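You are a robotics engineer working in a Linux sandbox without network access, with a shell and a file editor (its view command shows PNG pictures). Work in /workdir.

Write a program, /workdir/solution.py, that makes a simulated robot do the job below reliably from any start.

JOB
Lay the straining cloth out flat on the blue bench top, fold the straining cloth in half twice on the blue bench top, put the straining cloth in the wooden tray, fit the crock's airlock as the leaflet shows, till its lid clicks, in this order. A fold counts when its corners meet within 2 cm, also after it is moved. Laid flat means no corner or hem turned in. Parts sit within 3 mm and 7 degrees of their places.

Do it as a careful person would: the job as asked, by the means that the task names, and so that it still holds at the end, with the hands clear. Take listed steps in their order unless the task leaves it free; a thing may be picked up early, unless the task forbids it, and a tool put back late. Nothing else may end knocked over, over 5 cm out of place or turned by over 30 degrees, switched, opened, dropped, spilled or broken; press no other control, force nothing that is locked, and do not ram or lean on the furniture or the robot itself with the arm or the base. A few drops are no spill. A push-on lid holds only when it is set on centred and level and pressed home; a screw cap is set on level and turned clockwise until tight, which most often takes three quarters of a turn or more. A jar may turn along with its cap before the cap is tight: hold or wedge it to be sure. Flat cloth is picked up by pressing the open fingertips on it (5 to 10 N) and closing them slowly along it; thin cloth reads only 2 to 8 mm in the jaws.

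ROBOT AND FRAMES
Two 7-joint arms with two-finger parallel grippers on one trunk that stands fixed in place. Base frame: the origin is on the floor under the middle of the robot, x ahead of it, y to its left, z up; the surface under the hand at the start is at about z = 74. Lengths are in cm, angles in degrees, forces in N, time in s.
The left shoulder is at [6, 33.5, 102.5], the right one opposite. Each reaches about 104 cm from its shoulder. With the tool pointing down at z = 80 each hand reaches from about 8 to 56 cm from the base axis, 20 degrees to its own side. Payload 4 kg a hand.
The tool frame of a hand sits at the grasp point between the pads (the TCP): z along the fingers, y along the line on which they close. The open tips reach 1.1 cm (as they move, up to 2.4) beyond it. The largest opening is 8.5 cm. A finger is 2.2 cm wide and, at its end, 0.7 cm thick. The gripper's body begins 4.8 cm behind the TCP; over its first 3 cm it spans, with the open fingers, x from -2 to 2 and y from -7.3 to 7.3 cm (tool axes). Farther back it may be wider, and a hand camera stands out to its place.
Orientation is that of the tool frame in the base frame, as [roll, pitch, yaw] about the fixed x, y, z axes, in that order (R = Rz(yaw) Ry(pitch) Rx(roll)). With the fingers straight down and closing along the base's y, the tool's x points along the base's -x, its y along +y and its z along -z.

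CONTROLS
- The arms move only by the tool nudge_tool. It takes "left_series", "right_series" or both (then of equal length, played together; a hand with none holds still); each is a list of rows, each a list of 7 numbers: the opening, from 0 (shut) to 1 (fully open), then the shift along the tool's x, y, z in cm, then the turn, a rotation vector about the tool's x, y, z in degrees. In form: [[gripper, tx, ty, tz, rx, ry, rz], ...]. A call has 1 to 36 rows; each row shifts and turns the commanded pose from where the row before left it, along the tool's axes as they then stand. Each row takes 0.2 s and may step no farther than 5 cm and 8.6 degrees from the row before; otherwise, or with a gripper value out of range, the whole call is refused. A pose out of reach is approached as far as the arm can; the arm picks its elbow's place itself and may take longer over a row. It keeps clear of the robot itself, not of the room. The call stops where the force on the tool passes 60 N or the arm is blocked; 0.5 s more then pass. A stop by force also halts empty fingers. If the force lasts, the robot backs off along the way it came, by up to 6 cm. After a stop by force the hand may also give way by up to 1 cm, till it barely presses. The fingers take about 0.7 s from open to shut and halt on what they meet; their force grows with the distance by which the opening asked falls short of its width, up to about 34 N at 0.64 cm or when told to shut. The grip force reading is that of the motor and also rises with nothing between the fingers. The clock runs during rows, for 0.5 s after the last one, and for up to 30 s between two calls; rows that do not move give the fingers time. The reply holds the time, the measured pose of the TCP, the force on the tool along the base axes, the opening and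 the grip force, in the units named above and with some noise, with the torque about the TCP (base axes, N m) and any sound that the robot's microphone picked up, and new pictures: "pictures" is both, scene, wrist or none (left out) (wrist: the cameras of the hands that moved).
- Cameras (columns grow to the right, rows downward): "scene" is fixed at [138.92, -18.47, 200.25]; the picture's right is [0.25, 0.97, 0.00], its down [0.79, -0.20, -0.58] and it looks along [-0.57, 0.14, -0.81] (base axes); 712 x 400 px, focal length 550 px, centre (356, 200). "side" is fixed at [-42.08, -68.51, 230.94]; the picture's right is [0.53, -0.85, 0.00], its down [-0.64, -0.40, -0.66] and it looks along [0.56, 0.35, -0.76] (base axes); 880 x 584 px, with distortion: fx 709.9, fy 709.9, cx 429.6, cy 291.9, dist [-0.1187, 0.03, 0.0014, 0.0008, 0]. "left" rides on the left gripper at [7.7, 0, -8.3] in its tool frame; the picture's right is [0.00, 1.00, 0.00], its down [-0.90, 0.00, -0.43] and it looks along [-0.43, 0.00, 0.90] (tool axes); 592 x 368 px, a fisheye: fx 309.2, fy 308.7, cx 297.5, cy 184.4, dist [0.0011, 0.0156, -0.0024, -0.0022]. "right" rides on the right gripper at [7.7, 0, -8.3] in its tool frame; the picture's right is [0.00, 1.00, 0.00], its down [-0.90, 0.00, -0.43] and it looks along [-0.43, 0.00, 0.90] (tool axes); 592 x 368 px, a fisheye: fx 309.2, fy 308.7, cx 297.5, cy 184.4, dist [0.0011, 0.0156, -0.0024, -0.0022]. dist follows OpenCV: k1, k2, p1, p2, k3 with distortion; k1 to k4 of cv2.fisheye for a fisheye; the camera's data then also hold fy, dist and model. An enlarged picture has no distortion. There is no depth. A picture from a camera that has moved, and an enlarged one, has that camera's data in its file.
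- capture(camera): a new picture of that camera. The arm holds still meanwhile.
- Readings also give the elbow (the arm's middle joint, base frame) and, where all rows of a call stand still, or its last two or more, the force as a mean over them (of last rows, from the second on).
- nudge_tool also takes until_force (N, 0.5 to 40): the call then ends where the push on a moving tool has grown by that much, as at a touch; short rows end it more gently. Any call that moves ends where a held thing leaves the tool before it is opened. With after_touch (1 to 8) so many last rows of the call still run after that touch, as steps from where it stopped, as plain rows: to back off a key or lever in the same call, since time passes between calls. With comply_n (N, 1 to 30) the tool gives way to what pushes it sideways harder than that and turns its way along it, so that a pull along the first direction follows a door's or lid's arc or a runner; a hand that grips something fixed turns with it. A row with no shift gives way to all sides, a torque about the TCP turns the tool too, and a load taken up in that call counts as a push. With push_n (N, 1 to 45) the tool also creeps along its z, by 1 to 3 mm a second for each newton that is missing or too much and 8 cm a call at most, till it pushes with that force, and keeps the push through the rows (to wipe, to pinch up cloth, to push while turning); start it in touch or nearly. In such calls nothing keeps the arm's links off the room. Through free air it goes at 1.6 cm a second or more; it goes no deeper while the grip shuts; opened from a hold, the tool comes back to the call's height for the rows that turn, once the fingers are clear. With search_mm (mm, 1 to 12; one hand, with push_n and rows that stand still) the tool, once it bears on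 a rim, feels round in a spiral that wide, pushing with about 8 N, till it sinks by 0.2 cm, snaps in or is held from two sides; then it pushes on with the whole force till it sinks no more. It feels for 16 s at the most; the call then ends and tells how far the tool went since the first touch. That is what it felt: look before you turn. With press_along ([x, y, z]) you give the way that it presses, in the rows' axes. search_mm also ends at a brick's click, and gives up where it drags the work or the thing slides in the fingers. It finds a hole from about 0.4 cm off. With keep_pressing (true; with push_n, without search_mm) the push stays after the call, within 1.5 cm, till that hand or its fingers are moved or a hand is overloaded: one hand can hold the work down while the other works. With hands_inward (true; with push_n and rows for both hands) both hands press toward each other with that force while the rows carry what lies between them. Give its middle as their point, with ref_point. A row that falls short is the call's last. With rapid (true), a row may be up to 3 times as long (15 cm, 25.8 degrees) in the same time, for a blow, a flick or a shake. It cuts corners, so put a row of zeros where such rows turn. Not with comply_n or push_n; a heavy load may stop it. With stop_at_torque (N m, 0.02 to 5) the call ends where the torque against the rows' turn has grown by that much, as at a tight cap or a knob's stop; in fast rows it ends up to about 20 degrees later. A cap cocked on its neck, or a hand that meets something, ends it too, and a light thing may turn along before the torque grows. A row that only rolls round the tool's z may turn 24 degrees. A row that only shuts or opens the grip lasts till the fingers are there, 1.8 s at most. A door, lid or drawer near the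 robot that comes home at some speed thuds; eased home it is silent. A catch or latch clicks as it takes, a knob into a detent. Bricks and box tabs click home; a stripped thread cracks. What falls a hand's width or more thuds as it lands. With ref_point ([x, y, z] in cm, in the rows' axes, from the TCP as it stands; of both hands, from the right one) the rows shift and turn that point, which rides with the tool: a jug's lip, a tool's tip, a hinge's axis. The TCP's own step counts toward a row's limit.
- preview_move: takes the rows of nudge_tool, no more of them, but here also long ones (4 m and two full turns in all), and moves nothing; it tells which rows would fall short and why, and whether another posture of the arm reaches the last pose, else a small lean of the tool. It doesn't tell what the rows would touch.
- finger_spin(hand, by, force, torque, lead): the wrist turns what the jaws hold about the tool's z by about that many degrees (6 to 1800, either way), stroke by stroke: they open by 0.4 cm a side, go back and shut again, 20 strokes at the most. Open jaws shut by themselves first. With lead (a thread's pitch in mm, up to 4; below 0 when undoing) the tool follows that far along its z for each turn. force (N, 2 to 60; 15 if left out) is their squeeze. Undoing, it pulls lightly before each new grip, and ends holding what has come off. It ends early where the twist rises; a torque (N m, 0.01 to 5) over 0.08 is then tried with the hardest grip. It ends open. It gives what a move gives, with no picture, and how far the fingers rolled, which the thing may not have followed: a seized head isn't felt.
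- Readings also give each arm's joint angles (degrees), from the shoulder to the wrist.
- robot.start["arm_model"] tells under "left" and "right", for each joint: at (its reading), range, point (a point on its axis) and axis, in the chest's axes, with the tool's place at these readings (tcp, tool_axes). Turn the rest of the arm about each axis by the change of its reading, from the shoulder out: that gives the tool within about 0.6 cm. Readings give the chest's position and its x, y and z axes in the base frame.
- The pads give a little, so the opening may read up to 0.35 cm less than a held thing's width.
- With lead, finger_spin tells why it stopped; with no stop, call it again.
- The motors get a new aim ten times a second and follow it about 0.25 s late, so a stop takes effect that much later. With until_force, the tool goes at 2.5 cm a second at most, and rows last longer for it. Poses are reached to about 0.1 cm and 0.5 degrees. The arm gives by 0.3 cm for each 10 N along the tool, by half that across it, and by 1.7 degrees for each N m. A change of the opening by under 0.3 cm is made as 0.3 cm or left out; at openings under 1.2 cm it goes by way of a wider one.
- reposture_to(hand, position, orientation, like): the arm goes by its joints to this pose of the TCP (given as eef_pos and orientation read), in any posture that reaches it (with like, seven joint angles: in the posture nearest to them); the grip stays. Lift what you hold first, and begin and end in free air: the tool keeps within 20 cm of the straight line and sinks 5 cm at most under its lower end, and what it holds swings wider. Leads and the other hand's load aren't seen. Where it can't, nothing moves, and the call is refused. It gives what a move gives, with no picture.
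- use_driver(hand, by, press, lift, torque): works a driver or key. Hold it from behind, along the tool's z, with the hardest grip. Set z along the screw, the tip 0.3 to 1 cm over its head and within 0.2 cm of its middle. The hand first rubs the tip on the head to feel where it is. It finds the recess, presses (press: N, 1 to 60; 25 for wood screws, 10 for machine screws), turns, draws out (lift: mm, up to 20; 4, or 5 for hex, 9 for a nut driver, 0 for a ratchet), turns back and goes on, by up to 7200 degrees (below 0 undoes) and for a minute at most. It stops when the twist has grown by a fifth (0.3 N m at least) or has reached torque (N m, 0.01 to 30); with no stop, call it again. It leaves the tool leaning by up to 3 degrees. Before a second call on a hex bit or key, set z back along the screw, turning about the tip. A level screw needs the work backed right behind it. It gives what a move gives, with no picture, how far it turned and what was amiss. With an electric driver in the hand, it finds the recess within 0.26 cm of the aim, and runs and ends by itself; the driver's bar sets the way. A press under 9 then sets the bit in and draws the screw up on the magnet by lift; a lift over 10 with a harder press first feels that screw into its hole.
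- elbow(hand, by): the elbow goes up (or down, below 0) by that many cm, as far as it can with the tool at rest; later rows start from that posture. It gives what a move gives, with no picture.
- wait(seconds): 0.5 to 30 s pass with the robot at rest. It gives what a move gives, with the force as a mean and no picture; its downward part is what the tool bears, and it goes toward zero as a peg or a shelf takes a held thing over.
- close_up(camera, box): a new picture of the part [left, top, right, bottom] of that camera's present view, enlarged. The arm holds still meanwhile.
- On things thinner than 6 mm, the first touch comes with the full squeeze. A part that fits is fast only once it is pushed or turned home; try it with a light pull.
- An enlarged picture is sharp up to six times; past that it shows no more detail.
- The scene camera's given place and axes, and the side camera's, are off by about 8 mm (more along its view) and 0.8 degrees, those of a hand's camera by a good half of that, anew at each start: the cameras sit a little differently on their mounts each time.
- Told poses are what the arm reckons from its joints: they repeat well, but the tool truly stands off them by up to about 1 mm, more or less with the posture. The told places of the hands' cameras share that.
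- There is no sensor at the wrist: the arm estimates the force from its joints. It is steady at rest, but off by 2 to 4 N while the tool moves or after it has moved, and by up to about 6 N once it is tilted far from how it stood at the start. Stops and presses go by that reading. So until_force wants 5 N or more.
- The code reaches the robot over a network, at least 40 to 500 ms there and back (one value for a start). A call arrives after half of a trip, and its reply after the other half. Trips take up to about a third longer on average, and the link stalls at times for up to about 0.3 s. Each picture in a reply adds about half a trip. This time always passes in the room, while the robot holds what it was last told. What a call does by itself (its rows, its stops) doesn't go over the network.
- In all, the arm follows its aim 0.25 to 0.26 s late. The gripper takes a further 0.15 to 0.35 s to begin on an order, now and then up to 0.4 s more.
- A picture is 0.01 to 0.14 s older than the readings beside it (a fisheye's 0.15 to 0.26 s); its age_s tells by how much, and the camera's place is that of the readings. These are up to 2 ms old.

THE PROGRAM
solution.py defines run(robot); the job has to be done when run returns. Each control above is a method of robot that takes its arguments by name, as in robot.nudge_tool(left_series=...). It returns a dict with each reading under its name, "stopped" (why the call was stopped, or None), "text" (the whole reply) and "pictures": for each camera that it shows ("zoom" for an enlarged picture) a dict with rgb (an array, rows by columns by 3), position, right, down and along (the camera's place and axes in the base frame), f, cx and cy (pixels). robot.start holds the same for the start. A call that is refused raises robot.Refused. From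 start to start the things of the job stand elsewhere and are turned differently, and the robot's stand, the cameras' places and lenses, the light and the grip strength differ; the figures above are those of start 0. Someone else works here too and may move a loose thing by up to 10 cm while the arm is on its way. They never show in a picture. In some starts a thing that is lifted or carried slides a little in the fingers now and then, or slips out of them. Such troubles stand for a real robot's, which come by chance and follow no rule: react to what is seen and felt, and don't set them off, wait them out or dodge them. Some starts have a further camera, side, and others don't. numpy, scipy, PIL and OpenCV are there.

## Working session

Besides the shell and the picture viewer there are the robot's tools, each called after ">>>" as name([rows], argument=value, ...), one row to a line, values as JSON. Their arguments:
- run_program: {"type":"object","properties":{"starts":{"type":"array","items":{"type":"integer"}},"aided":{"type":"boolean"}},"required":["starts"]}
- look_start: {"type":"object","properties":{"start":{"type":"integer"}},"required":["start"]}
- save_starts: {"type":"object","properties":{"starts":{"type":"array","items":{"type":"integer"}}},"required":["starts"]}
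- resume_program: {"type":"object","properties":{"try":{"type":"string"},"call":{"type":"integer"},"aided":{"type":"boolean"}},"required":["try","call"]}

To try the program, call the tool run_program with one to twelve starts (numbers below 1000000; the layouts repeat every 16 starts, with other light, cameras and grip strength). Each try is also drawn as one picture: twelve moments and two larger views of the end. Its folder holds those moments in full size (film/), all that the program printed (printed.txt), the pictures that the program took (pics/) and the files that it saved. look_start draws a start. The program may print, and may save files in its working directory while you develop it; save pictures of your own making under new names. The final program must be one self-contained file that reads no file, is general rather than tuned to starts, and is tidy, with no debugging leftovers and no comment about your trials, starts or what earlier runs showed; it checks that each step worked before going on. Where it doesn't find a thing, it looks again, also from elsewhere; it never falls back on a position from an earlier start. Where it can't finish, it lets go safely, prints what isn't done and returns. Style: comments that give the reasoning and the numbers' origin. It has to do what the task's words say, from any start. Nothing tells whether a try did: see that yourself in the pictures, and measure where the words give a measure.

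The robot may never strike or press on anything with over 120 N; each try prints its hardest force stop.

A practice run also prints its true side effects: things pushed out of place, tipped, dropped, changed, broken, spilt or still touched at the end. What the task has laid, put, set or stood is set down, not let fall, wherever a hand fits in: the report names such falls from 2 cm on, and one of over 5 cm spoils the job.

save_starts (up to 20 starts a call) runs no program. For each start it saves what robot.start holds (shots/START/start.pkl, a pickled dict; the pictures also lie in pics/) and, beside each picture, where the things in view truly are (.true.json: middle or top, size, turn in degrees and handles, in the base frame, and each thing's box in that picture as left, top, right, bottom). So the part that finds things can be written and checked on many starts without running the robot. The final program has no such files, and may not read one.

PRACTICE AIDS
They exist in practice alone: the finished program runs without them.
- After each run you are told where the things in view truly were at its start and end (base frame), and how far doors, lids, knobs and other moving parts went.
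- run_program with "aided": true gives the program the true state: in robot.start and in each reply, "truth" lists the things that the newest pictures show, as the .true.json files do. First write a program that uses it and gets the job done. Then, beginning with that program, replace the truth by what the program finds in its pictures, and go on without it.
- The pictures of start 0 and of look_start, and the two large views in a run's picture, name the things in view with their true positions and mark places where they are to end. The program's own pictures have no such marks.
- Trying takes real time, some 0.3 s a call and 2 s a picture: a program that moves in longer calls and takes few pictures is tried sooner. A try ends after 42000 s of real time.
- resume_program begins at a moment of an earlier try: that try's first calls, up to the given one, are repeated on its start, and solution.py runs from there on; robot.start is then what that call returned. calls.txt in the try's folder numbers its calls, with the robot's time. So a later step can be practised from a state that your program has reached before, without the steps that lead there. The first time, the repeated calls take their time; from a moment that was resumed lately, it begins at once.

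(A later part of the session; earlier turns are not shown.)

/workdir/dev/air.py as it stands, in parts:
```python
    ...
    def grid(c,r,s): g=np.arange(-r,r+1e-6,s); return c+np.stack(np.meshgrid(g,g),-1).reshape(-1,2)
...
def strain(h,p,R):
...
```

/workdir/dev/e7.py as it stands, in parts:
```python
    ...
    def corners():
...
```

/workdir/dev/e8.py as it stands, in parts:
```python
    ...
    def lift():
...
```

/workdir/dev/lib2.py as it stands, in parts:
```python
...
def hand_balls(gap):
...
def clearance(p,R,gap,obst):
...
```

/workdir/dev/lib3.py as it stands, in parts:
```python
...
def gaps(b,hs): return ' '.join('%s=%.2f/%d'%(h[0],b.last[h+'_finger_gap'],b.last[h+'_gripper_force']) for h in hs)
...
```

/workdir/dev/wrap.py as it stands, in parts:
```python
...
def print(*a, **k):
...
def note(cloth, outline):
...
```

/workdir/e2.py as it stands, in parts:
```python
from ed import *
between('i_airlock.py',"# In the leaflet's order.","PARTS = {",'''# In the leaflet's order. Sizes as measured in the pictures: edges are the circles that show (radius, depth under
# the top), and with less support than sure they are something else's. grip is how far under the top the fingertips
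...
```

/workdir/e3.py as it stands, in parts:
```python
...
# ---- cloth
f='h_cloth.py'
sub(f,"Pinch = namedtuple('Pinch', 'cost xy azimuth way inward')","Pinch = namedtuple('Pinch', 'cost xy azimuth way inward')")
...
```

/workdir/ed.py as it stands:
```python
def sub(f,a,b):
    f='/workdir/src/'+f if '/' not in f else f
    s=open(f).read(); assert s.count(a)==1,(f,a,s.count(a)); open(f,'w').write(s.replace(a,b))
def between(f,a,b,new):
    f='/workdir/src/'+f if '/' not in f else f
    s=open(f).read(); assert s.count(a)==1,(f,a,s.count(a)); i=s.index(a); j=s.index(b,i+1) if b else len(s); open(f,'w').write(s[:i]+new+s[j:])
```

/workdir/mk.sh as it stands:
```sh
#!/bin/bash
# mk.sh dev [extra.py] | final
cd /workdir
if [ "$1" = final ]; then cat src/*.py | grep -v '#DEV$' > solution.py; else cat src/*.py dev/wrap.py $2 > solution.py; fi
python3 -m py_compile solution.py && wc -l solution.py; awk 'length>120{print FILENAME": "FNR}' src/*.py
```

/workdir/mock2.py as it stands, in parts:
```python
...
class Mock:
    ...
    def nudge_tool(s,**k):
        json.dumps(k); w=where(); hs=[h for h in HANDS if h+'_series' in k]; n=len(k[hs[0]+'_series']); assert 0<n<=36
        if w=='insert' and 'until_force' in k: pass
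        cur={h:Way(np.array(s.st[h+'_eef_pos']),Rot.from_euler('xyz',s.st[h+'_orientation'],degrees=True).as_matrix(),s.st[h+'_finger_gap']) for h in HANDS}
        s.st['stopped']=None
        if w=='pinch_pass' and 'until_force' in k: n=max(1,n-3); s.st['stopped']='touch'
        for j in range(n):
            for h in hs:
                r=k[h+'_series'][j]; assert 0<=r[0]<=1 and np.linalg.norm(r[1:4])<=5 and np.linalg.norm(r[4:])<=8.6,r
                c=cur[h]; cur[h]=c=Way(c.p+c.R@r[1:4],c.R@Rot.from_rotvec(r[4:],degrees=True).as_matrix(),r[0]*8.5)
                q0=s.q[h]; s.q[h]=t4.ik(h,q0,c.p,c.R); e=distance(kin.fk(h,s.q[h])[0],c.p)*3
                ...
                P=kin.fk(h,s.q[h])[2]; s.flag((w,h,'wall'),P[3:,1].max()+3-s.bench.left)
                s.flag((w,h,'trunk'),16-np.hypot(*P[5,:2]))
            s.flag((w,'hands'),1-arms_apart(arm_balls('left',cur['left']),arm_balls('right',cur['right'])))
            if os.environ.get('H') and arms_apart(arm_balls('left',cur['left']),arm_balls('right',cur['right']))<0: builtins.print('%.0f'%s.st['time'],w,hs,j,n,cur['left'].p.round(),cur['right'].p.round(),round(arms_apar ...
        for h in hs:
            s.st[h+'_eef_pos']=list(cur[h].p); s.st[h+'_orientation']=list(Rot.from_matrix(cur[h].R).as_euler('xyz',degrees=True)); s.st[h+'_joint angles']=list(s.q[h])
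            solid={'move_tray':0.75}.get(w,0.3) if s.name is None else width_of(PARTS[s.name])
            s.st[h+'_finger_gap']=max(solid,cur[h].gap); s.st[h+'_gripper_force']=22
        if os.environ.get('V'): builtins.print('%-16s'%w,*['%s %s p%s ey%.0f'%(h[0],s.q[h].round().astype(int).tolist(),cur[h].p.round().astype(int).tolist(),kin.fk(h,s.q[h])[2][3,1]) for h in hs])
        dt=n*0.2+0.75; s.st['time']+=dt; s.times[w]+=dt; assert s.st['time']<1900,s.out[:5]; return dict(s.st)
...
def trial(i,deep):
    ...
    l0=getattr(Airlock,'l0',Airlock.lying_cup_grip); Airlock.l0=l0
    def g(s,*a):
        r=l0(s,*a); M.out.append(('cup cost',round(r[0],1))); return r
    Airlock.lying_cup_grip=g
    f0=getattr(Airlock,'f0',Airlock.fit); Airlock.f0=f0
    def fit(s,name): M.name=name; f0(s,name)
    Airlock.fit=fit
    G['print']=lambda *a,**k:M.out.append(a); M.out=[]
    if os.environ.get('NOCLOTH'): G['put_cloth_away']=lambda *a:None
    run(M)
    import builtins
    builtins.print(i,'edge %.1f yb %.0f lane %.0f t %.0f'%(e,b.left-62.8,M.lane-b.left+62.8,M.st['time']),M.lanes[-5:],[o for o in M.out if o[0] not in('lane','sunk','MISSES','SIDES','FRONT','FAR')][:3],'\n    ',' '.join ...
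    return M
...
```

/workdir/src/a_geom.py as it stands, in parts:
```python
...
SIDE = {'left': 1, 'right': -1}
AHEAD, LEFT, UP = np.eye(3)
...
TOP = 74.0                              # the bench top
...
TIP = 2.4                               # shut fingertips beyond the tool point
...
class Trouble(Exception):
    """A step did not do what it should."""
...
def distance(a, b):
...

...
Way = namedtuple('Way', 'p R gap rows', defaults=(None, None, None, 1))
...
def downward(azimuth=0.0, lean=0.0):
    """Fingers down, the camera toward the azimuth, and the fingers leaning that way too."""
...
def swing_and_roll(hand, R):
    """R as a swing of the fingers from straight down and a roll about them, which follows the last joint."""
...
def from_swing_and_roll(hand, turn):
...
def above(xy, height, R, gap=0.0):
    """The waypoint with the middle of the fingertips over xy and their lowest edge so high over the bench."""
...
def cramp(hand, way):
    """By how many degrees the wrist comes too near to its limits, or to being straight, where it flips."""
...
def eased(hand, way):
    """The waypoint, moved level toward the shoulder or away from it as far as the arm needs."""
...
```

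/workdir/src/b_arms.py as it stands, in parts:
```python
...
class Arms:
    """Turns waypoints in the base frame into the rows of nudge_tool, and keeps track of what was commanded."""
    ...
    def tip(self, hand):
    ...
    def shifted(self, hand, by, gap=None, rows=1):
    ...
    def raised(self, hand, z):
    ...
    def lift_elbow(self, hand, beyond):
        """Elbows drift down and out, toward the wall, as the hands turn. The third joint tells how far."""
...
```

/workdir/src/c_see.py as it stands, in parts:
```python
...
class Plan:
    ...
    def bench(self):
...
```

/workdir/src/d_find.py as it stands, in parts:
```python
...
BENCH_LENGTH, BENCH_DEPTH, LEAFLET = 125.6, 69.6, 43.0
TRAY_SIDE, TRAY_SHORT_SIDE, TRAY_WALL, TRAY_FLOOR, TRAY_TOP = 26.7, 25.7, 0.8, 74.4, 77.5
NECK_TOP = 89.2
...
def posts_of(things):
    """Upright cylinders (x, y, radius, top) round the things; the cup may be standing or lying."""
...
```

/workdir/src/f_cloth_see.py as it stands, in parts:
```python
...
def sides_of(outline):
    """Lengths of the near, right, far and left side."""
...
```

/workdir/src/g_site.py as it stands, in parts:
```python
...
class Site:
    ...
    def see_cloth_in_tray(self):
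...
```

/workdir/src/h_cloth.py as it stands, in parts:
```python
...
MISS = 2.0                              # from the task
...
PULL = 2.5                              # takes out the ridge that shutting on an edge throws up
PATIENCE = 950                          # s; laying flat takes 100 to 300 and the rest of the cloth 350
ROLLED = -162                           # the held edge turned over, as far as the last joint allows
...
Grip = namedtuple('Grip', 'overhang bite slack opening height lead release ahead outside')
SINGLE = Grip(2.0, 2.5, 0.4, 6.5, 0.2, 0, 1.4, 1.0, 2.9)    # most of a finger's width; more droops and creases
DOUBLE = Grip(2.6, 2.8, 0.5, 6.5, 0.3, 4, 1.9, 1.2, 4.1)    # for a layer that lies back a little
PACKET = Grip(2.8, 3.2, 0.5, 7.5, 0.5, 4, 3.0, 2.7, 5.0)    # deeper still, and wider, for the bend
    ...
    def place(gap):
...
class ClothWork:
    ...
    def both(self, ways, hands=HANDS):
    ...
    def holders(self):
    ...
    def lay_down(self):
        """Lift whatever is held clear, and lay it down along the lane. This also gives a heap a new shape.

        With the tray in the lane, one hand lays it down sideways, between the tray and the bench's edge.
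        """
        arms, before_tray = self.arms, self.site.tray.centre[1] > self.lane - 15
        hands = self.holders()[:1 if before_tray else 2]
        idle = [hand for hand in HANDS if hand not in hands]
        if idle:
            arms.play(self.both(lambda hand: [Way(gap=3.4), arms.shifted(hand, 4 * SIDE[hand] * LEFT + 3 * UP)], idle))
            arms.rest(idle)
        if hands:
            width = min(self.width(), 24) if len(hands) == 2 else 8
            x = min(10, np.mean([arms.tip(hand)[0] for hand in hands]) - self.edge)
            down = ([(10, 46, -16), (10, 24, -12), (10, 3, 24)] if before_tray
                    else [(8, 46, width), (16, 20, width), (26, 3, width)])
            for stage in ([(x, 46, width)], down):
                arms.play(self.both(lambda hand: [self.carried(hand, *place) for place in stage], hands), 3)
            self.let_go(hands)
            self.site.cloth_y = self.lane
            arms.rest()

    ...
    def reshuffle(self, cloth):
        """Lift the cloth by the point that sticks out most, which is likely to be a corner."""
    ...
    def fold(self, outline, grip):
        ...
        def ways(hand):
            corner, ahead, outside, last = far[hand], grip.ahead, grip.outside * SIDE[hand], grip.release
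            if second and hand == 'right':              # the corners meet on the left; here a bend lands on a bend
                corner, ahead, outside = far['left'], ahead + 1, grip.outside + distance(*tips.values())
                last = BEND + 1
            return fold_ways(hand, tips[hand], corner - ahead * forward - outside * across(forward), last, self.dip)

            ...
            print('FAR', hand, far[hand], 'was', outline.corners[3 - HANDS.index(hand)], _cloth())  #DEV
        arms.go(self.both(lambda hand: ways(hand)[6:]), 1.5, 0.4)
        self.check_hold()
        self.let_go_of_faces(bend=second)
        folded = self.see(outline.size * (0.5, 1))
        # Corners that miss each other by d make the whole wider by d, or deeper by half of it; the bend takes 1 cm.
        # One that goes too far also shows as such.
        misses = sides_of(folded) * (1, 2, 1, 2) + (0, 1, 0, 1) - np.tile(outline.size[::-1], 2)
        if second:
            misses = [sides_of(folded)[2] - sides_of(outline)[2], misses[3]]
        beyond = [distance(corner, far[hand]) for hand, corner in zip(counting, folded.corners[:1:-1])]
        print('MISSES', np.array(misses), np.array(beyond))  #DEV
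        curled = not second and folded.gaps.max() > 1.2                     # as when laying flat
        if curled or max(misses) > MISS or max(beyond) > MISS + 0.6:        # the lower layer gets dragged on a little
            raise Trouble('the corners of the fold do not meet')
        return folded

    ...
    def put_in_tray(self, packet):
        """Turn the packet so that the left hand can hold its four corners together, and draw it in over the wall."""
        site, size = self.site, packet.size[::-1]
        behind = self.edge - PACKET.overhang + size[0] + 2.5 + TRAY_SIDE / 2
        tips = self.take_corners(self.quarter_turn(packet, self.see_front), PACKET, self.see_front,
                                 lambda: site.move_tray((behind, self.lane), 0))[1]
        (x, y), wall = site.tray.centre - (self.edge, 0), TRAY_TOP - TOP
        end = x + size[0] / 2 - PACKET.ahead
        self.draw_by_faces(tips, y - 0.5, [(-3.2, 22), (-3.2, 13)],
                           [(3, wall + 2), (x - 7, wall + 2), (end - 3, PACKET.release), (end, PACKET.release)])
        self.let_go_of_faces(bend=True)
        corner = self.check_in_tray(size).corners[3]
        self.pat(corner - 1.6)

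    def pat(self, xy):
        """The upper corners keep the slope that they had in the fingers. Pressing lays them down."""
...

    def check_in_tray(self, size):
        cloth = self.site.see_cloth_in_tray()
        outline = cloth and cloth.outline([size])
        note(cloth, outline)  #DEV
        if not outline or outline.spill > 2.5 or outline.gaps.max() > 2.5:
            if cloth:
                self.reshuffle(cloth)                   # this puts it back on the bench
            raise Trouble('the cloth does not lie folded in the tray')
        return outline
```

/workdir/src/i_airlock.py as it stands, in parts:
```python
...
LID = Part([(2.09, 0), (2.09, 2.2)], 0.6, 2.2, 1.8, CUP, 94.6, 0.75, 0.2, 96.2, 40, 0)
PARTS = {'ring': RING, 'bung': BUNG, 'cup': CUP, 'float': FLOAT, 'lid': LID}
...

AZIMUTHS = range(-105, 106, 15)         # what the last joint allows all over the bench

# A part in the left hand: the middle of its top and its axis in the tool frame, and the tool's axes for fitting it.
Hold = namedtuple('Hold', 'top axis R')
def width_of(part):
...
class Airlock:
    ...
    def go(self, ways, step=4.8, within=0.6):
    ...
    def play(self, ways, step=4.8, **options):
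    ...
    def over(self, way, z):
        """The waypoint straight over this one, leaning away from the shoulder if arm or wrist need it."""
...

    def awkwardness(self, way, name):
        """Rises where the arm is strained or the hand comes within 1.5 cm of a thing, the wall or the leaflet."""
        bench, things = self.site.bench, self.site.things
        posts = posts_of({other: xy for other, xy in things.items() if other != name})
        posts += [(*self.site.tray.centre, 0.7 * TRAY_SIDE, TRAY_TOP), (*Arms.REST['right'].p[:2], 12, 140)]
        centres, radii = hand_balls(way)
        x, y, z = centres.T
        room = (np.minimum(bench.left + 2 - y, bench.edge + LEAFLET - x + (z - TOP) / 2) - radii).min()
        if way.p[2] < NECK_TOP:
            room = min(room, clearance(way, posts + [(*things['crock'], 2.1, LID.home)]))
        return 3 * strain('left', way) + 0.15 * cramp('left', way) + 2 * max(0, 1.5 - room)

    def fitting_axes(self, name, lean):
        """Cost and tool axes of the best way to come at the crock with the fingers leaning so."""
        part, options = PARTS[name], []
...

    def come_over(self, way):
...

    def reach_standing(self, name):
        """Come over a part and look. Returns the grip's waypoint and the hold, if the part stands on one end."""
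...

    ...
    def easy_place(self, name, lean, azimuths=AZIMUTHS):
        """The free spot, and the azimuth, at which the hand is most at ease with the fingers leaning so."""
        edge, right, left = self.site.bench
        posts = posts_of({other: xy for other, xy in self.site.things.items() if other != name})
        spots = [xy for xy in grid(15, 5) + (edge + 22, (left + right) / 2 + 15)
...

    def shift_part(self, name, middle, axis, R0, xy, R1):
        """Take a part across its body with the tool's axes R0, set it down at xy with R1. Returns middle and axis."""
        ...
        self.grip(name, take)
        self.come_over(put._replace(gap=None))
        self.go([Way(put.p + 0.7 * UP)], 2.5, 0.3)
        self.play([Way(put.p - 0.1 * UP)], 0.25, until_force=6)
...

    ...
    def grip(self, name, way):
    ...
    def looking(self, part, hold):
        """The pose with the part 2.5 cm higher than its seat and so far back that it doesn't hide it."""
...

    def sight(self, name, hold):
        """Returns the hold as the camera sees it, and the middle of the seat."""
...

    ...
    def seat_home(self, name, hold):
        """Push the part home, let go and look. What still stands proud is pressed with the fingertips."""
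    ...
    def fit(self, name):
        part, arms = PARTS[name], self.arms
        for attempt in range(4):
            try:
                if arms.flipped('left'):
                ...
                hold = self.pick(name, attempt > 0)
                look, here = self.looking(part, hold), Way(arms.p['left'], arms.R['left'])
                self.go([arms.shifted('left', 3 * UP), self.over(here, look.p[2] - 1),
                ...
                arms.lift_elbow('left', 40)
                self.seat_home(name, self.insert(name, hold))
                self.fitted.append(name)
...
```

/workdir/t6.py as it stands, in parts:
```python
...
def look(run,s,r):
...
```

```bash
cd /workdir; cat > e50.py <<'E'
from ed import *
A='i_airlock.py'; H='h_cloth.py'
sub(A,"""AZIMUTHS = range(-105, 106, 15)         # what the last joint allows all over the bench
""","""AZIMUTHS = range(-105, 106, 15)         # what the last joint allows all over the bench
BOUNCE = 16                             # how far a part may bounce and roll if it falls from the crock's height
""")
between(A,"    def awkwardness(self, way, name):","    def fitting_axes",'''    def others(self, name):
        """Posts round all things but this one, and round the airlock as high as it gets."""
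        things = self.site.things
        return posts_of({other: xy for other, xy in things.items() if other != name}) + [
            (*things['crock'], 2.1, LID.home)]

    def awkwardness(self, way, name):
        """Rises where the arm is strained or the hand comes within 1.5 cm of a thing, the wall or the leaflet."""
        bench, (centres, radii) = self.site.bench, hand_balls(way)
        x, y, z = centres.T
        room = (np.minimum(bench.left + 2 - y, bench.edge + LEAFLET - x + (z - TOP) / 2) - radii).min()
        if way.p[2] < NECK_TOP:
            beside = [(*self.site.tray.centre, 0.7 * TRAY_SIDE, TRAY_TOP), (*Arms.REST['right'].p[:2], 12, 140)]
            room = min(room, clearance(way, self.others(name) + beside))
        return 3 * strain('left', way) + 0.15 * cramp('left', way) + 2 * max(0, 1.5 - room)

    def exposure(self, xy):
        """Rises where a part that slips could go over the bench's edge."""
        return 0.2 * max(0, self.site.bench.edge + BOUNCE - xy[0])

    def free_spots(self, name):
        """Places on the left half of the bench with room for a part, standing or lying, and the fingers round it."""
        (edge, _, left), posts = self.site.bench, self.others(name)
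        return [xy for xy in grid(25, 5) + (edge + 12, left - 38)
                if xy[0] > edge + 5 and min(distance(xy, post[:2]) - post[2] for post in posts) > 5.5]

''')
sub(A,'''    def reach_standing(self, name):''','''    def low_way(self, name, way):
        """Cost and waypoints of carrying a part straight to over way, just high enough for the things between."""
        arms = self.arms
        turns = np.linspace(arms.turn['left'], swing_and_roll('left', way.R), 12)
        path = [Way(p, from_swing_and_roll('left', turn), width_of(PARTS[name]))
                for p, turn in zip(np.linspace(arms.p['left'], way.p, 12), turns)]
        tips = [(each.p + TIP * each.R[:, 2])[:2] for each in path]
        # A part reaches 4.5 cm from the fingertips at most. Higher than 12 cm, the way over the crock is as good.
        tallest = max((top for *xy, radius, top in self.others(name) if distance(tips, xy).min() < radius + 4.5),
                      default=TOP)
        cost, rise = min(((max(self.awkwardness(each._replace(p=each.p + rise * UP), name) for each in path)
                           + 0.05 * rise, rise) for rise in np.arange(tallest - TOP + 3, 12, 3)), default=(99, 0))
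        return cost, [arms.shifted('left', rise * UP), Way(way.p + rise * UP, way.R)]

    def reach_standing(self, name):''')
between(A,"        edge, right, left = self.site.bench\n        posts = posts_of({other","    def shift_part",'''        return min(((xy, azimuth) for xy in self.free_spots(name) for azimuth in azimuths),
                   key=lambda place: self.exposure(place[0]) + 0.005 * abs(place[1]) + sum(
                       self.awkwardness(above(place[0], 0.3, downward(place[1], each), 5), name) for each in (0, lean)))

''')
sub(A,'''        self.come_over(put._replace(gap=None))
''','''        cost, ways = self.low_way(name, put)
        if cost < 1.5 + max(self.awkwardness(way, name) for way in (take, put)):
            self.go(ways, 3.5)
        else:
            self.come_over(put._replace(gap=None))
''')
sub(A,'''    def sight(self, name, hold):''','''    def lift(self, name, look):
        """Up beside the crock's top. From near the bench's edge the part goes inward first, if the way is free."""
        arms = self.arms
        xy, here = arms.tip('left')[:2], Way(arms.p['left'], arms.R['left'])
        options = [(self.exposure(xy) + self.awkwardness(here, name), [arms.shifted('left', 3 * UP)._replace(R=here.R)])]
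        for spot in self.free_spots(name):
            if distance(spot, xy) < BOUNCE and self.exposure(spot) < self.exposure(xy):
                cost, ways = self.low_way(name, here._replace(p=here.p + np.r_[spot - xy, 0]))
                options.append((cost + self.exposure(spot) + 0.03 * distance(spot, xy), ways))
        ways = min(options, key=lambda option: option[0])[1]
        print('LIFT', name, round(xy[0] - self.site.bench.edge, 1), (ways[-1].p - here.p).round(1))  #DEV
        self.go(ways + [self.over(ways[-1], look.p[2] - 1), look._replace(p=look.p + 1.5 * UP)], 3.5)
        arms.lift_elbow('left', 40)

    def sight(self, name, hold):''')
between(A,"                look, here = self.looking(part, hold), Way(","                self.seat_home(name, self.insert","""                self.lift(name, self.looking(part, hold))
""")
sub(A,"        for attempt in range(4):\n            try:","        for attempt in range(6):\n            try:")

sub(H,"DOUBLE = Grip(2.6, 2.8, 0.5, 6.5, 0.3, 4, 1.9, 1.2, 4.1)","DOUBLE = Grip(2.6, 2.8, 0.5, 6.5, 0.3, 4, 1.9, 1.6, 4.1)")
sub(H,"far['left'], ahead + 1, grip.outside","far['left'], ahead + 1.5, grip.outside")
sub(H,"""        if second:
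            misses = [sides_of(folded)[2] - sides_of(outline)[2], misses[3]]
""","""        if second:                                      # carrying the packet spreads a miss on the right to the left
            misses = [sides_of(folded)[2] - sides_of(outline)[2], misses[1], misses[3]]
""")
sub(H,"PATIENCE = 950                          #","PATIENCE = 1300                         #")
sub(H,"""        if idle:
            arms.play(self.both(lambda hand: [Way(gap=3.4), arms.shifted(hand, 4 * SIDE[hand] * LEFT + 3 * UP)], idle))
            arms.rest(idle)
""","""        if idle:
            arms.play(self.both(lambda hand: [Way(gap=3.4), arms.shifted(hand, 4 * SIDE[hand] * LEFT + 3 * UP)], idle))
        if hands == ['left']:                           # the right hand's resting place lies in the lane
            rest = Arms.REST['right']
            aside = rest._replace(p=np.r_[rest.p[0], self.lane - 34, rest.p[2]])
            arms.play({'right': [arms.raised('right', 98), eased('right', aside)]})
        elif idle:
            arms.rest(idle)
""")
sub(H,"hands = self.holders()[:1 if before_tray else 2]","hands = self.holders()[-1 if before_tray else -2:]")
sub(H,"""        corner = self.check_in_tray(size).corners[3]
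        self.pat(corner - 1.6)
""","""        self.pat(self.check_in_tray(size, MISS).corners[3] - 1.6)
        self.check_in_tray(size, MISS / 2 + 0.1)        # a miss makes it longer by half, as after folding
""")
between(H,"    def check_in_tray(self, size):",None,'''    def check_in_tray(self, size, allowed):
        """The packet's outline. If it is larger than it should be by more than allowed, it goes back on the bench."""
        cloth = self.site.see_cloth_in_tray()
        outline = cloth and cloth.outline([size])
        note(cloth, outline)  #DEV
        if (not outline or outline.gaps.max() > MISS + 0.5
                or max(outline.spill, *(sides_of(outline) - np.tile(size[::-1], 2))) > allowed):
            if cloth:
                self.reshuffle(cloth)
            raise Trouble('the cloth does not lie folded in the tray')
        return outline


''')
E
python3 e50.py && ./mk.sh dev && tail -c 300 src/h_cloth.py | cat -A | tail -5; tail -c 100 src_031/h_cloth.py | cat -A | tail -4; cat dv.py r.sh
```

```text
2229 solution.py
src/i_airlock.py: 297
                self.reshuffle(cloth)$
            raise Trouble('the cloth does not lie folded in the tray')$
        return outline$
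$
$
            raise Trouble('the cloth does not lie folded in the tray')$
        return outline$
$
$
import pickle,glob,sys,os,numpy as np,cv2
sys.path.insert(0,'/workdir')
from mont import mont
for _f in sorted(glob.glob('/workdir/src/*.py')): exec(compile(open(_f).read(),_f,'exec'))
def pose_of(d,gap=8.52):
    r=np.array(d['right']);dn=np.array(d['down']);al=np.array(d['along'])
    A=np.c_[[0,1,0],[-0.903,0,-0.43],[-0.43,0,0.903]]
    R=np.c_[r,dn,al]@np.linalg.inv(A); u,_,vt=np.linalg.svd(R); R=u@vt
    return Way(np.array(d['position'])-R@CAMERA,R,gap)
def truth(rep):
    return {t['name'] + ('_top' if 'top' in t else ''): t for t in rep.get('truth',[])}
_C={}
def old(run,s):
    R=pickle.load(open('/workdir/runs/%s_start%d/rec.pkl'%(run,s),'rb')); D=dict(R); T={}
    for t,r in R[:10 if run=='012' else 2][::-1]: T.update(truth(r))
    f='/tmp/err_%s_%d.pkl'%(run,s)
    if os.path.exists(f): E=pickle.load(open(f,'rb'))
    else:
        E={}
        for h in HANDS:
            ds=[r['pictures'][h] for t,r in R if t.endswith(h) and h in r['pictures']]
            E[h]=mount_error(dict(ds[0],rgb=np.mean([d['rgb'] for d in ds],0)),pose_of(ds[0]))
        pickle.dump(E,open(f,'wb'))
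    return R,T,E
S012=[0,1,2,3,4,5,7,8,9,11,13,14]; S011=[0,1,2,3,4,5,6,7,8,10,11,14]
def show(im): return np.ascontiguousarray(im[::-1,::-1,::-1])
def rec(run,s,n): return pickle.load(open('/workdir/runs/%s_start%d/rec%03d.pkl'%(run,s,n),'rb'))
def recs(run,s,key=''):
    out=[pickle.load(open(f,'rb')) for f in sorted(glob.glob('/workdir/runs/%s_start%d/rec*.pkl'%(run,s)))]
    return [r for r in out if key in r['where']]
def pose_in(r,h):
    p,o,g=r['pose'][h]; return Way(np.array(p),Rot.from_euler('xyz',o,degrees=True).as_matrix(),g)
def errs(run,s):
    f='/tmp/err_%s_%d.pkl'%(run,s)
    if not os.path.exists(f):
        R=recs(run,s,'whole<survey'); E={}
        for h in HANDS:
            ds=[r for r in R if h in r['pictures']]
            E[h]=mount_error(dict(ds[-1]['pictures'][h],rgb=np.mean([d['pictures'][h]['rgb'] for d in ds],0)),pose_in(ds[-1],h))
        pickle.dump(E,open(f,'wb'))
    return pickle.load(open(f,'rb'))
def pic_of(run,s,r,h=None):
    k=next(iter(r['pictures'])); h=h or (k if k in HANDS else min(HANDS,key=lambda h:distance(r['pose'][h][0],r['pictures'][k]['position'])))
    return Picture(r['pictures'][k],pose_in(r,h),errs(run,s)[h])
LAY=pickle.load(open('/tmp/layouts.pkl','rb'))
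def bench_of(s):
    tb=LAY[s%16]['blue bench top_top']['top']; return Bench(tb[0]-34.8,tb[1]-62.8,tb[1]+62.8)
#!/bin/bash
cd /workdir; PYTHONPATH=/workdir:$PYTHONPATH python3 "$@"
```

```bash
cd /workdir; python3 - <<'E'
from ed import *
sub('i_airlock.py',"[arms.shifted('left', 3 * UP)._replace(R=here.R)])]","[Way(here.p + 3 * UP, here.R)])]")
sub('/workdir/mock2.py',"        if os.environ.get('V'):","""        if os.environ.get('LOSE') and w=='pinch_pass' and 'until_force' in k and not hasattr(s,'lost'): s.lost=1; s.st[os.environ['LOSE']+'_finger_gap']=0
        if os.environ.get('V'):""")
sub('/workdir/mock2.py',"if o[0] not in('lane','sunk','MISSES','SIDES','FRONT','FAR')][:3]","if o[0] not in('lane','sunk','MISSES','SIDES','FRONT','FAR')][:9]")
sub('/workdir/mock2.py',"if w=='insert' and 'until_force' in k: pass","if os.environ.get('LOW') and w=='shift_part' and 'until_force' not in k: builtins.print(w,n,np.round(s.st['left_eef_pos']-np.array([s.bench.edge,0,74])))")
E
./mk.sh dev; time LOSE=right OMP_NUM_THREADS=1 ./r.sh mock2.py 1 0 6 7 11 2>&1 | cut -c1-900
```

```text
2229 solution.py
6 edge 32.2 yb 0 lane -13 t 741 ['-20/50', '-15/50', '-15/50', '-13/50', '-13/50'] [('Laying the cloth flat:', Trouble('a hand does not hold the cloth')), ('LIFT', 'ring', np.float64(4.2), array([0., 0., 3.])), ('LIFT', 'bung', np.float64(2.8), array([ 4., -6.,  7.])), ('LIFT', 'cup', np.float64(12.6), array([4., 2., 3.])), ('LIFT', 'float', np.float64(4.9), array([12., -1.,  3.])), ('LIFT', 'lid', np.float64(15.4), array([0., 0., 3.])), ('Done.',)] 
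     let_go.right.tray=1.3 pinch.hands=0.2 pinch_pass.right.tray=0.2 draw_by_faces.right.tray=0.1 let_go_of_faces.right.tray=0.7 turn_back.right.tray=1.6 take_corners.left.j4=0.5 fold.left.j4=0.4
0 edge 37.2 yb -10 lane -7 t 741 ['-14/50', '-8/50', '-8/50', '-7/50', '-7/50'] [('Laying the cloth flat:', Trouble('a hand does not hold the cloth')), ('LIFT', 'ring', np.float64(5.8), array([0., 0., 3.])), ('LIFT', 'bung', np.float64(17.8), array([0., 0., 3.])), ('LIFT', 'cup', np.float64(10.1), array([7., 3., 3.])), ('LIFT', 'float', np.float64(24.8), array([0., 0., 3.])), ('LIFT', 'lid', np.float64(20.9), array([0., 0., 3.])), ('Done.',)] 
     pinch.hands=1.2 turn_back.right.tray=0.1
7 edge 42.2 yb 5 lane -7 t 746 ['-13/50', '-7/50', '-7/50', '-7/50', '-7/50'] [('Laying the cloth flat:', Trouble('a hand does not hold the cloth')), ('LIFT', 'ring', np.float64(14.2), array([ 3., -3.,  3.])), ('LIFT', 'bung', np.float64(12.9), array([ 4., -3.,  3.])), ('cup cost', 0.3), ('LIFT', 'cup', np.float64(13.5), array([4., 5., 7.])), ('LIFT', 'float', np.float64(15.1), array([0., 0., 3.])), ('LIFT', 'lid', np.float64(25.3), array([0., 0., 3.])), ('Done.',)] 
     grip.left.things=0.2
11 edge 32.2 yb -15 lane -12 t 747 ['-20/50', '-11/50', '-11/50', '-12/50', '-12/50'] [('Laying the cloth flat:', Trouble('a hand does not hold the cloth')), ('LIFT', 'ring', np.float64(14.3), array([3., 0., 3.])), ('LIFT', 'bung', np.float64(25.3), array([0., 0., 3.])), ('LIFT', 'cup', np.float64(17.8), array([0., 0., 3.])), ('LIFT', 'float', np.float64(25.3), array([0., 0., 3.])), ('LIFT', 'lid', np.float64(17.4), array([0., 0., 3.])), ('Done.',)] 
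     pinch.hands=1.4 pinch_pass.right.tray=0.0 let_go.right.tray=1.2 let_go_of_faces.right.tray=0.3 turn_back.right.tray=1.9 see_cloth.hands=0.9
{'survey': 7, 'measure_edge': 2, 'see_tray': 20, 'move_tray': 37, 'see_cloth': 60, 'pinch': 59, 'pinch_pass': 67, 'lay_down': 9, 'let_go': 11, 'rest': 26, 'slide': 63, 'take_corners': 59, 'elbow': 24, 'draw_by_faces': 32, 'let_go_of_faces': 22, 'turn_back': 51, 'fold': 28, 'pat': 9, 'see_things': 4, 'come_over': 18, 'grip': 24, 'lift': 17, 'sight': 6, 'insert': 24, 'seat_home': 16, 'push': 11, 'run': 2}
real	0m51.468s
user	1m37.793s
sys	0m0.180s
```

```bash
cd /workdir; python3 - <<'E'
from ed import *
A='i_airlock.py'
between(A,"        for spot in self.free_spots(name):\n            if distance","        ways = min(options",'''        for aside in (-8, -4, 0, 4, 8) if self.exposure(xy) else ():
            inward = np.array([self.site.bench.edge + BOUNCE - xy[0], aside, 0])
            cost, ways = self.low_way(name, here._replace(p=here.p + inward))
            options.append((cost + 0.03 * np.linalg.norm(inward), ways))
''')
between(A,"    def free_spots(self, name):","    def fitting_axes","")
sub(A,"""        return min(((xy, azimuth) for xy in self.free_spots(name) for azimuth in azimuths),
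""","""        (edge, _, left), posts = self.site.bench, self.others(name)
        spots = [xy for xy in grid(15, 5) + (edge + 22, left - 48)
                 if min(distance(xy, post[:2]) - post[2] for post in posts) > 5.5]
        return min(((xy, azimuth) for xy in spots for azimuth in azimuths),
""")
sub('/workdir/mock2.py',"[o for o in M.out if o[0] not in('lane','sunk','MISSES','SIDES','FRONT','FAR')][:9]","[' '.join(map(str,o)) for o in M.out if o[0] not in('lane','sunk','MISSES','SIDES','FRONT','FAR')][:9]")
sub('/workdir/mock2.py',"G['put_cloth_away']=lambda *a:None","G['put_cloth_away']=lambda site,*a:setattr(M,'site',site)")
E
./mk.sh dev; time NOCLOTH=1 OMP_NUM_THREADS=1 ./r.sh mock2.py 1 2>&1 | cut -c1-400
```

```text
2226 solution.py
0 edge 37.2 yb -10 lane 10 t 149 [] ['LIFT ring 5.8 [10.  0.  5.]', 'LIFT bung 17.8 [0. 0. 3.]', 'LIFT cup 10.1 [6. 4. 6.]', 'LIFT float 24.8 [0. 0. 3.]', 'LIFT lid 20.9 [0. 0. 3.]', 'Done.'] 
     
2 edge 37.2 yb -5 lane 5 t 160 [] ['LIFT ring 19.0 [0. 0. 3.]', 'LIFT bung 23.6 [0. 0. 3.]', 'cup cost 0.3', 'LIFT cup 14.0 [ 2. -4.  3.]', 'LIFT float 27.2 [0. 0. 3.]', 'LIFT lid 25.9 [0. 0. 3.]', 'Done.'] 
     
1 edge 32.2 yb 0 lane -0 t 155 [] ['LIFT ring 19.3 [0. 0. 3.]', 'LIFT bung 27.1 [0. 0. 3.]', 'LIFT cup 15.7 [0. 0. 3.]', 'LIFT float 14.6 [0. 0. 3.]', 'LIFT lid 30.8 [0. 0. 3.]', 'Done.'] 
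     reposture.left.[132. -37. 103.  76.  12.  84.  67.]=1.0
3 edge 37.2 yb -5 lane 5 t 150 [] ['LIFT ring 10.2 [6. 0. 3.]', 'LIFT bung 23.1 [0. 0. 3.]', 'LIFT cup 27.5 [0. 0. 3.]', 'LIFT float 14.4 [2. 0. 3.]', 'LIFT lid 16.4 [0. 0. 3.]', 'Done.'] 
     
4 edge 37.2 yb 0 lane -0 t 148 [] ['LIFT ring 13.3 [3. 0. 3.]', 'LIFT bung 32.1 [0. 0. 3.]', 'LIFT cup 22.9 [0. 0. 3.]', 'LIFT float 21.7 [0. 0. 3.]', 'LIFT lid 19.2 [0. 0. 3.]', 'Done.'] 
     
6 edge 32.2 yb 0 lane -0 t 153 [] ['LIFT ring 4.2 [12.  0. 10.]', 'LIFT bung 2.8 [13.  0.  7.]', 'LIFT cup 12.6 [3. 0. 3.]', 'LIFT float 4.9 [11.  0.  3.]', 'LIFT lid 15.4 [0. 0. 3.]', 'Done.'] 
     
5 edge 37.2 yb 0 lane -0 t 150 [] ['LIFT ring 12.8 [3. 0. 3.]', 'LIFT bung 21.3 [0. 0. 3.]', 'LIFT cup 29.3 [0. 0. 3.]', 'LIFT float 32.4 [0. 0. 3.]', 'LIFT lid 15.4 [0. 0. 3.]', 'Done.'] 
     
7 edge 42.2 yb 5 lane -5 t 165 [] ['LIFT ring 14.2 [2. 0. 3.]', 'LIFT bung 12.9 [3. 0. 3.]', 'cup cost 0.3', 'LIFT cup 13.5 [2. 0. 7.]', 'LIFT float 15.1 [0. 0. 3.]', 'LIFT lid 25.3 [0. 0. 3.]', 'Done.'] 
     grip.left.things=0.2
8 edge 37.2 yb -10 lane 10 t 149 [] ['LIFT ring 14.4 [2. 0. 3.]', 'LIFT bung 11.4 [5. 0. 3.]', 'LIFT cup 19.6 [0. 0. 3.]', 'LIFT float 23.9 [0. 0. 3.]', 'LIFT lid 35.9 [0. 0. 3.]', 'Done.'] 
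     
10 edge 37.2 yb 0 lane -0 t 154 [] ['LIFT ring 5.9 [10.  0.  6.]', 'LIFT bung 20.8 [0. 0. 3.]', 'LIFT cup 6.1 [10. -4.  3.]', 'LIFT float 32.7 [0. 0. 3.]', 'LIFT lid 22.3 [0. 0. 3.]', 'Done.'] 
     survey.left.wall=0.0
9 edge 37.2 yb -10 lane 10 t 148 [] ['LIFT ring 24.4 [0. 0. 3.]', 'LIFT bung 19.4 [0. 0. 3.]', 'LIFT cup 35.1 [0. 0. 3.]', 'LIFT float 3.8 [12. -4.  3.]', 'LIFT lid 23.5 [0. 0. 3.]', 'Done.'] 
     
11 edge 32.2 yb -15 lane 15 t 150 [] ['LIFT ring 14.3 [2. 0. 3.]', 'LIFT bung 25.3 [0. 0. 3.]', 'LIFT cup 17.8 [0. 0. 3.]', 'LIFT float 25.3 [0. 0. 3.]', 'LIFT lid 17.4 [0. 0. 3.]', 'Done.'] 
     
12 edge 42.2 yb -10 lane 10 t 152 [] ['LIFT ring 16.5 [0. 0. 3.]', 'LIFT bung 17.2 [0. 0. 3.]', 'LIFT cup 29.9 [0. 0. 3.]', 'LIFT float 5.5 [10.  0.  6.]', 'LIFT lid 18.6 [0. 0. 3.]', 'Done.'] 
     
14 edge 42.2 yb -5 lane 5 t 152 [] ['LIFT ring 25.9 [0. 0. 3.]', 'LIFT bung 7.8 [8. 0. 3.]', 'LIFT cup 8.2 [ 8. -4.  3.]', 'LIFT float 26.2 [0. 0. 3.]', 'LIFT lid 20.9 [0. 0. 3.]', 'Done.'] 
     
13 edge 32.2 yb -5 lane 5 t 153 [] ['LIFT ring 21.0 [0. 0. 3.]', 'LIFT bung 3.9 [12.  0.  6.]', 'LIFT cup 25.7 [0. 0. 3.]', 'LIFT float 26.7 [0. 0. 3.]', 'LIFT lid 17.8 [0. 0. 3.]', 'Done.'] 
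     
{'survey': 7, 'measure_edge': 2, 'rest': 2, 'see_things': 4, 'come_over': 18, 'grip': 24, 'lift': 17, 'sight': 6, 'insert': 24, 'seat_home': 16, 'push': 11, 'run': 2}
real	0m12.987s
user	0m24.097s
sys	0m0.152s
```

```bash
cd /workdir; time FALL=1 NOCLOTH=1 OMP_NUM_THREADS=1 ./r.sh mock2.py 1 2>&1 | sed -E "s/'LIFT [a-z]+ [^']*',? ?//g" | cut -c1-400; LOW=1 FALL=1 NOCLOTH=1 OMP_NUM_THREADS=1 ./r.sh mock2.py 1 7 2>&1 | grep '^shift' | head -40
```

```text
2 edge 37.2 yb -5 lane 5 t 388 [] ['cup cost 2.6', 'Done.'] 
     reposture.left.[  49.   16.   27.  109. -111.  -15.   92.]=1.0
0 edge 37.2 yb -10 lane 10 t 392 [] ['cup cost 0.5', 'Done.'] 
     
3 edge 37.2 yb -5 lane 5 t 412 [] ['cup cost 11.3', 'cup cost 0.1', 'Done.'] 
     
1 edge 32.2 yb 0 lane -0 t 472 [] ['cup cost 0.2', 'Done.'] 
     reposture.left.[132. -37. 103.  76.  12.  84.  67.]=1.0 grip.left.things=1.1
4 edge 37.2 yb 0 lane -0 t 410 [] ['cup cost 71.9', 'cup cost 0.1', 'Done.'] 
     
6 edge 32.2 yb 0 lane -0 t 492 [] ['cup cost 19.1', 'cup cost 0.1', 'Done.'] 
     rest.left.j6=2.8
5 edge 37.2 yb 0 lane -0 t 411 [] ['cup cost 9.1', 'cup cost 0.1', 'Done.'] 
     grip.left.things=0.1
7 edge 42.2 yb 5 lane -5 t 400 [] ['cup cost 4.0', 'Done.'] 
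     grip.left.things=1.2
8 edge 37.2 yb -10 lane 10 t 394 [] ['cup cost 0.4', 'Done.'] 
     
10 edge 37.2 yb 0 lane -0 t 398 [] ['cup cost 0.5', 'Done.'] 
     survey.left.wall=0.0
9 edge 37.2 yb -10 lane 10 t 313 [] ['cup cost 0.5', 'Done.'] 
     
11 edge 32.2 yb -15 lane 15 t 411 [] ['cup cost 74.7', 'cup cost 0.3', 'Done.'] 
     
12 edge 42.2 yb -10 lane 10 t 424 [] ['cup cost 28.8', 'cup cost 0.1', 'Done.'] 
     shift_part.hands=4.8 find_lying.hands=4.1 grip.left.things=0.8
13 edge 32.2 yb -5 lane 5 t 421 [] ['cup cost 12.4', 'cup cost 0.0', 'Done.'] 
     grip.left.things=0.2
14 edge 42.2 yb -5 lane 5 t 571 [] ['cup cost 25.0', 'cup cost 4.0', 'cup cost 0.1', 'Done.'] 
     reposture.left.[  51.   11.   17.  114. -104.  -26.   81.]=1.0
{'survey': 7, 'measure_edge': 2, 'rest': 19, 'see_things': 4, 'come_over': 93, 'grip': 71, 'lift': 21, 'sight': 6, 'insert': 25, 'seat_home': 17, 'find_lying': 22, 'shift_part': 70, 'push': 11, 'run': 2}
shift_part 4 [22.  5. 12.]
shift_part 5 [22.  5.  3.]
shift_part 12 [21.  4.  3.]
shift_part 1 [18. 11.  6.]
shift_part 5 [18. 11.  3.]
shift_part 8 [15. 22.  3.]
shift_part 1 [17. 10.  6.]
shift_part 5 [17. 10.  3.]
shift_part 12 [18. 11.  3.]
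shift_part 1 [20.  4.  7.]
shift_part 5 [20.  4.  3.]
shift_part 18 [22.  5.  3.]
shift_part 1 [22.  5.  6.]
shift_part 5 [22.  5.  3.]
shift_part 12 [20.  4.  4.]
shift_part 1 [18. 11.  6.]
shift_part 5 [18. 11.  3.]
shift_part 4 [17. 10.  3.]
shift_part 1 [22.  5.  6.]
shift_part 5 [22.  5.  3.]
shift_part 12 [20.  4.  3.]
shift_part 1 [18. 11.  7.]
shift_part 5 [18. 11.  4.]
shift_part 4 [17. 10. 12.]
shift_part 5 [17. 10.  3.]
shift_part 12 [18. 11.  4.]
shift_part 1 [21.  4.  6.]
shift_part 5 [21.  4.  2.]
real	0m52.901s
user	1m43.571s
sys	0m0.211s
```

```bash
cd /workdir; mv src src_new; cp -r src_031 src; FALL=1 NOCLOTH=1 OMP_NUM_THREADS=1 ./r.sh mock2.py 1 2>&1 | cut -c1-200 | grep -v '^ *$'; rm -r src; mv src_new src; H=1 LOW=1 FALL=1 NOCLOTH=1 OMP_NUM_THREADS=1 ./r.sh mock2.py 1 12 2>&1 | grep -v '^shift_part' | head -30 | cut -c1-200
```

```text
2 edge 37.2 yb -5 lane 5 t 417 [] ['cup cost 2.6', 'Done.'] 
     reposture.left.[  50.   16.   28.  109. -111.  -15.   93.]=1.0
0 edge 37.2 yb -10 lane 10 t 408 [] ['cup cost 0.5', 'Done.'] 
3 edge 37.2 yb -5 lane 5 t 438 [] ['cup cost 11.3', 'cup cost 0.2', 'Done.'] 
1 edge 32.2 yb 0 lane -0 t 514 [] ['cup cost 0.2', 'Done.'] 
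     reposture.left.[132. -37. 103.  76.  12.  84.  67.]=1.0 grip.left.things=1.1
4 edge 37.2 yb 0 lane -0 t 438 [] ['cup cost 71.9', 'cup cost 0.1', 'Done.'] 
6 edge 32.2 yb 0 lane -0 t 540 [] ['cup cost 19.1', 'cup cost 0.2', 'Done.'] 
5 edge 37.2 yb 0 lane -0 t 443 [] ['cup cost 9.1', 'cup cost 0.2', 'Done.'] 
     grip.left.things=0.1
7 edge 42.2 yb 5 lane -5 t 419 [] ['cup cost 4.0', 'Done.'] 
     rest.left.j6=3.8 grip.left.things=1.2
8 edge 37.2 yb -10 lane 10 t 409 [] ['cup cost 0.4', 'Done.'] 
10 edge 37.2 yb 0 lane -0 t 420 [] ['cup cost 0.5', 'Done.'] 
     survey.left.wall=0.0
9 edge 37.2 yb -10 lane 10 t 321 [] ['cup cost 0.5', 'Done.'] 
11 edge 32.2 yb -15 lane 15 t 441 [] ['cup cost 74.7', 'cup cost 0.0', 'Done.'] 
12 edge 42.2 yb -10 lane 10 t 440 [] ['cup cost 28.8', 'cup cost 0.1', 'Done.'] 
     grip.left.things=0.8
14 edge 42.2 yb -5 lane 5 t 534 [] ['cup cost 25.0', 'cup cost 0.0', 'Done.'] 
     rest.left.j6=2.8
13 edge 32.2 yb -5 lane 5 t 447 [] ['cup cost 12.4', 'cup cost 0.0', 'Done.'] 
     grip.left.things=0.2
{'survey': 7, 'measure_edge': 2, 'rest': 17, 'see_things': 4, 'come_over': 134, 'grip': 71, 'fit': 20, 'sight': 6, 'insert': 25, 'seat_home': 17, 'find_lying': 21, 'shift_part': 48, 'push': 11, 'run':
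59 shift_part ['left'] 7 9 [59. -7. 80.] [ 49. -31. 102.] -0.7
59 shift_part ['left'] 8 9 [ 59. -11.  80.] [ 49. -31. 102.] -3.7
61 shift_part ['left'] 0 1 [ 59. -11.  78.] [ 49. -31. 102.] -3.2
62 shift_part ['left'] 0 4 [ 59. -11.  77.] [ 49. -31. 102.] -3.1
62 shift_part ['left'] 1 4 [ 59. -11.  77.] [ 49. -31. 102.] -3.0
62 shift_part ['left'] 2 4 [ 59. -11.  77.] [ 49. -31. 102.] -2.9
62 shift_part ['left'] 3 4 [ 59. -11.  77.] [ 49. -31. 102.] -2.8
64 shift_part ['left'] 0 5 [ 59. -11.  77.] [ 49. -31. 102.] -2.8
64 shift_part ['left'] 1 5 [ 59. -11.  77.] [ 49. -31. 102.] -2.8
64 shift_part ['left'] 2 5 [ 59. -11.  78.] [ 49. -31. 102.] -3.4
64 shift_part ['left'] 3 5 [ 59. -11.  79.] [ 49. -31. 102.] -3.7
64 shift_part ['left'] 4 5 [ 59. -11.  81.] [ 49. -31. 102.] -3.8
65 find_lying ['left'] 0 14 [58. -9. 85.] [ 49. -31. 102.] -3.1
12 edge 42.2 yb -10 lane 10 t 424 [] ['LIFT ring 16.5 [0. 0. 3.]', 'LIFT bung 17.2 [0. 0. 3.]', 'cup cost 28.8', 'cup cost 0.1', 'LIFT cup 17.4 [0. 0. 3.]', 'LIFT float 17.3 [0. 0. 3.]', 'LIFT lid 17.
     shift_part.hands=4.8 find_lying.hands=4.1 grip.left.things=0.8
{'survey': 7, 'measure_edge': 2, 'rest': 22, 'see_things': 4, 'come_over': 96, 'grip': 76, 'lift': 19, 'sight': 6, 'insert': 25, 'seat_home': 16, 'find_lying': 28, 'shift_part': 82, 'push': 11, 'elbow
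```

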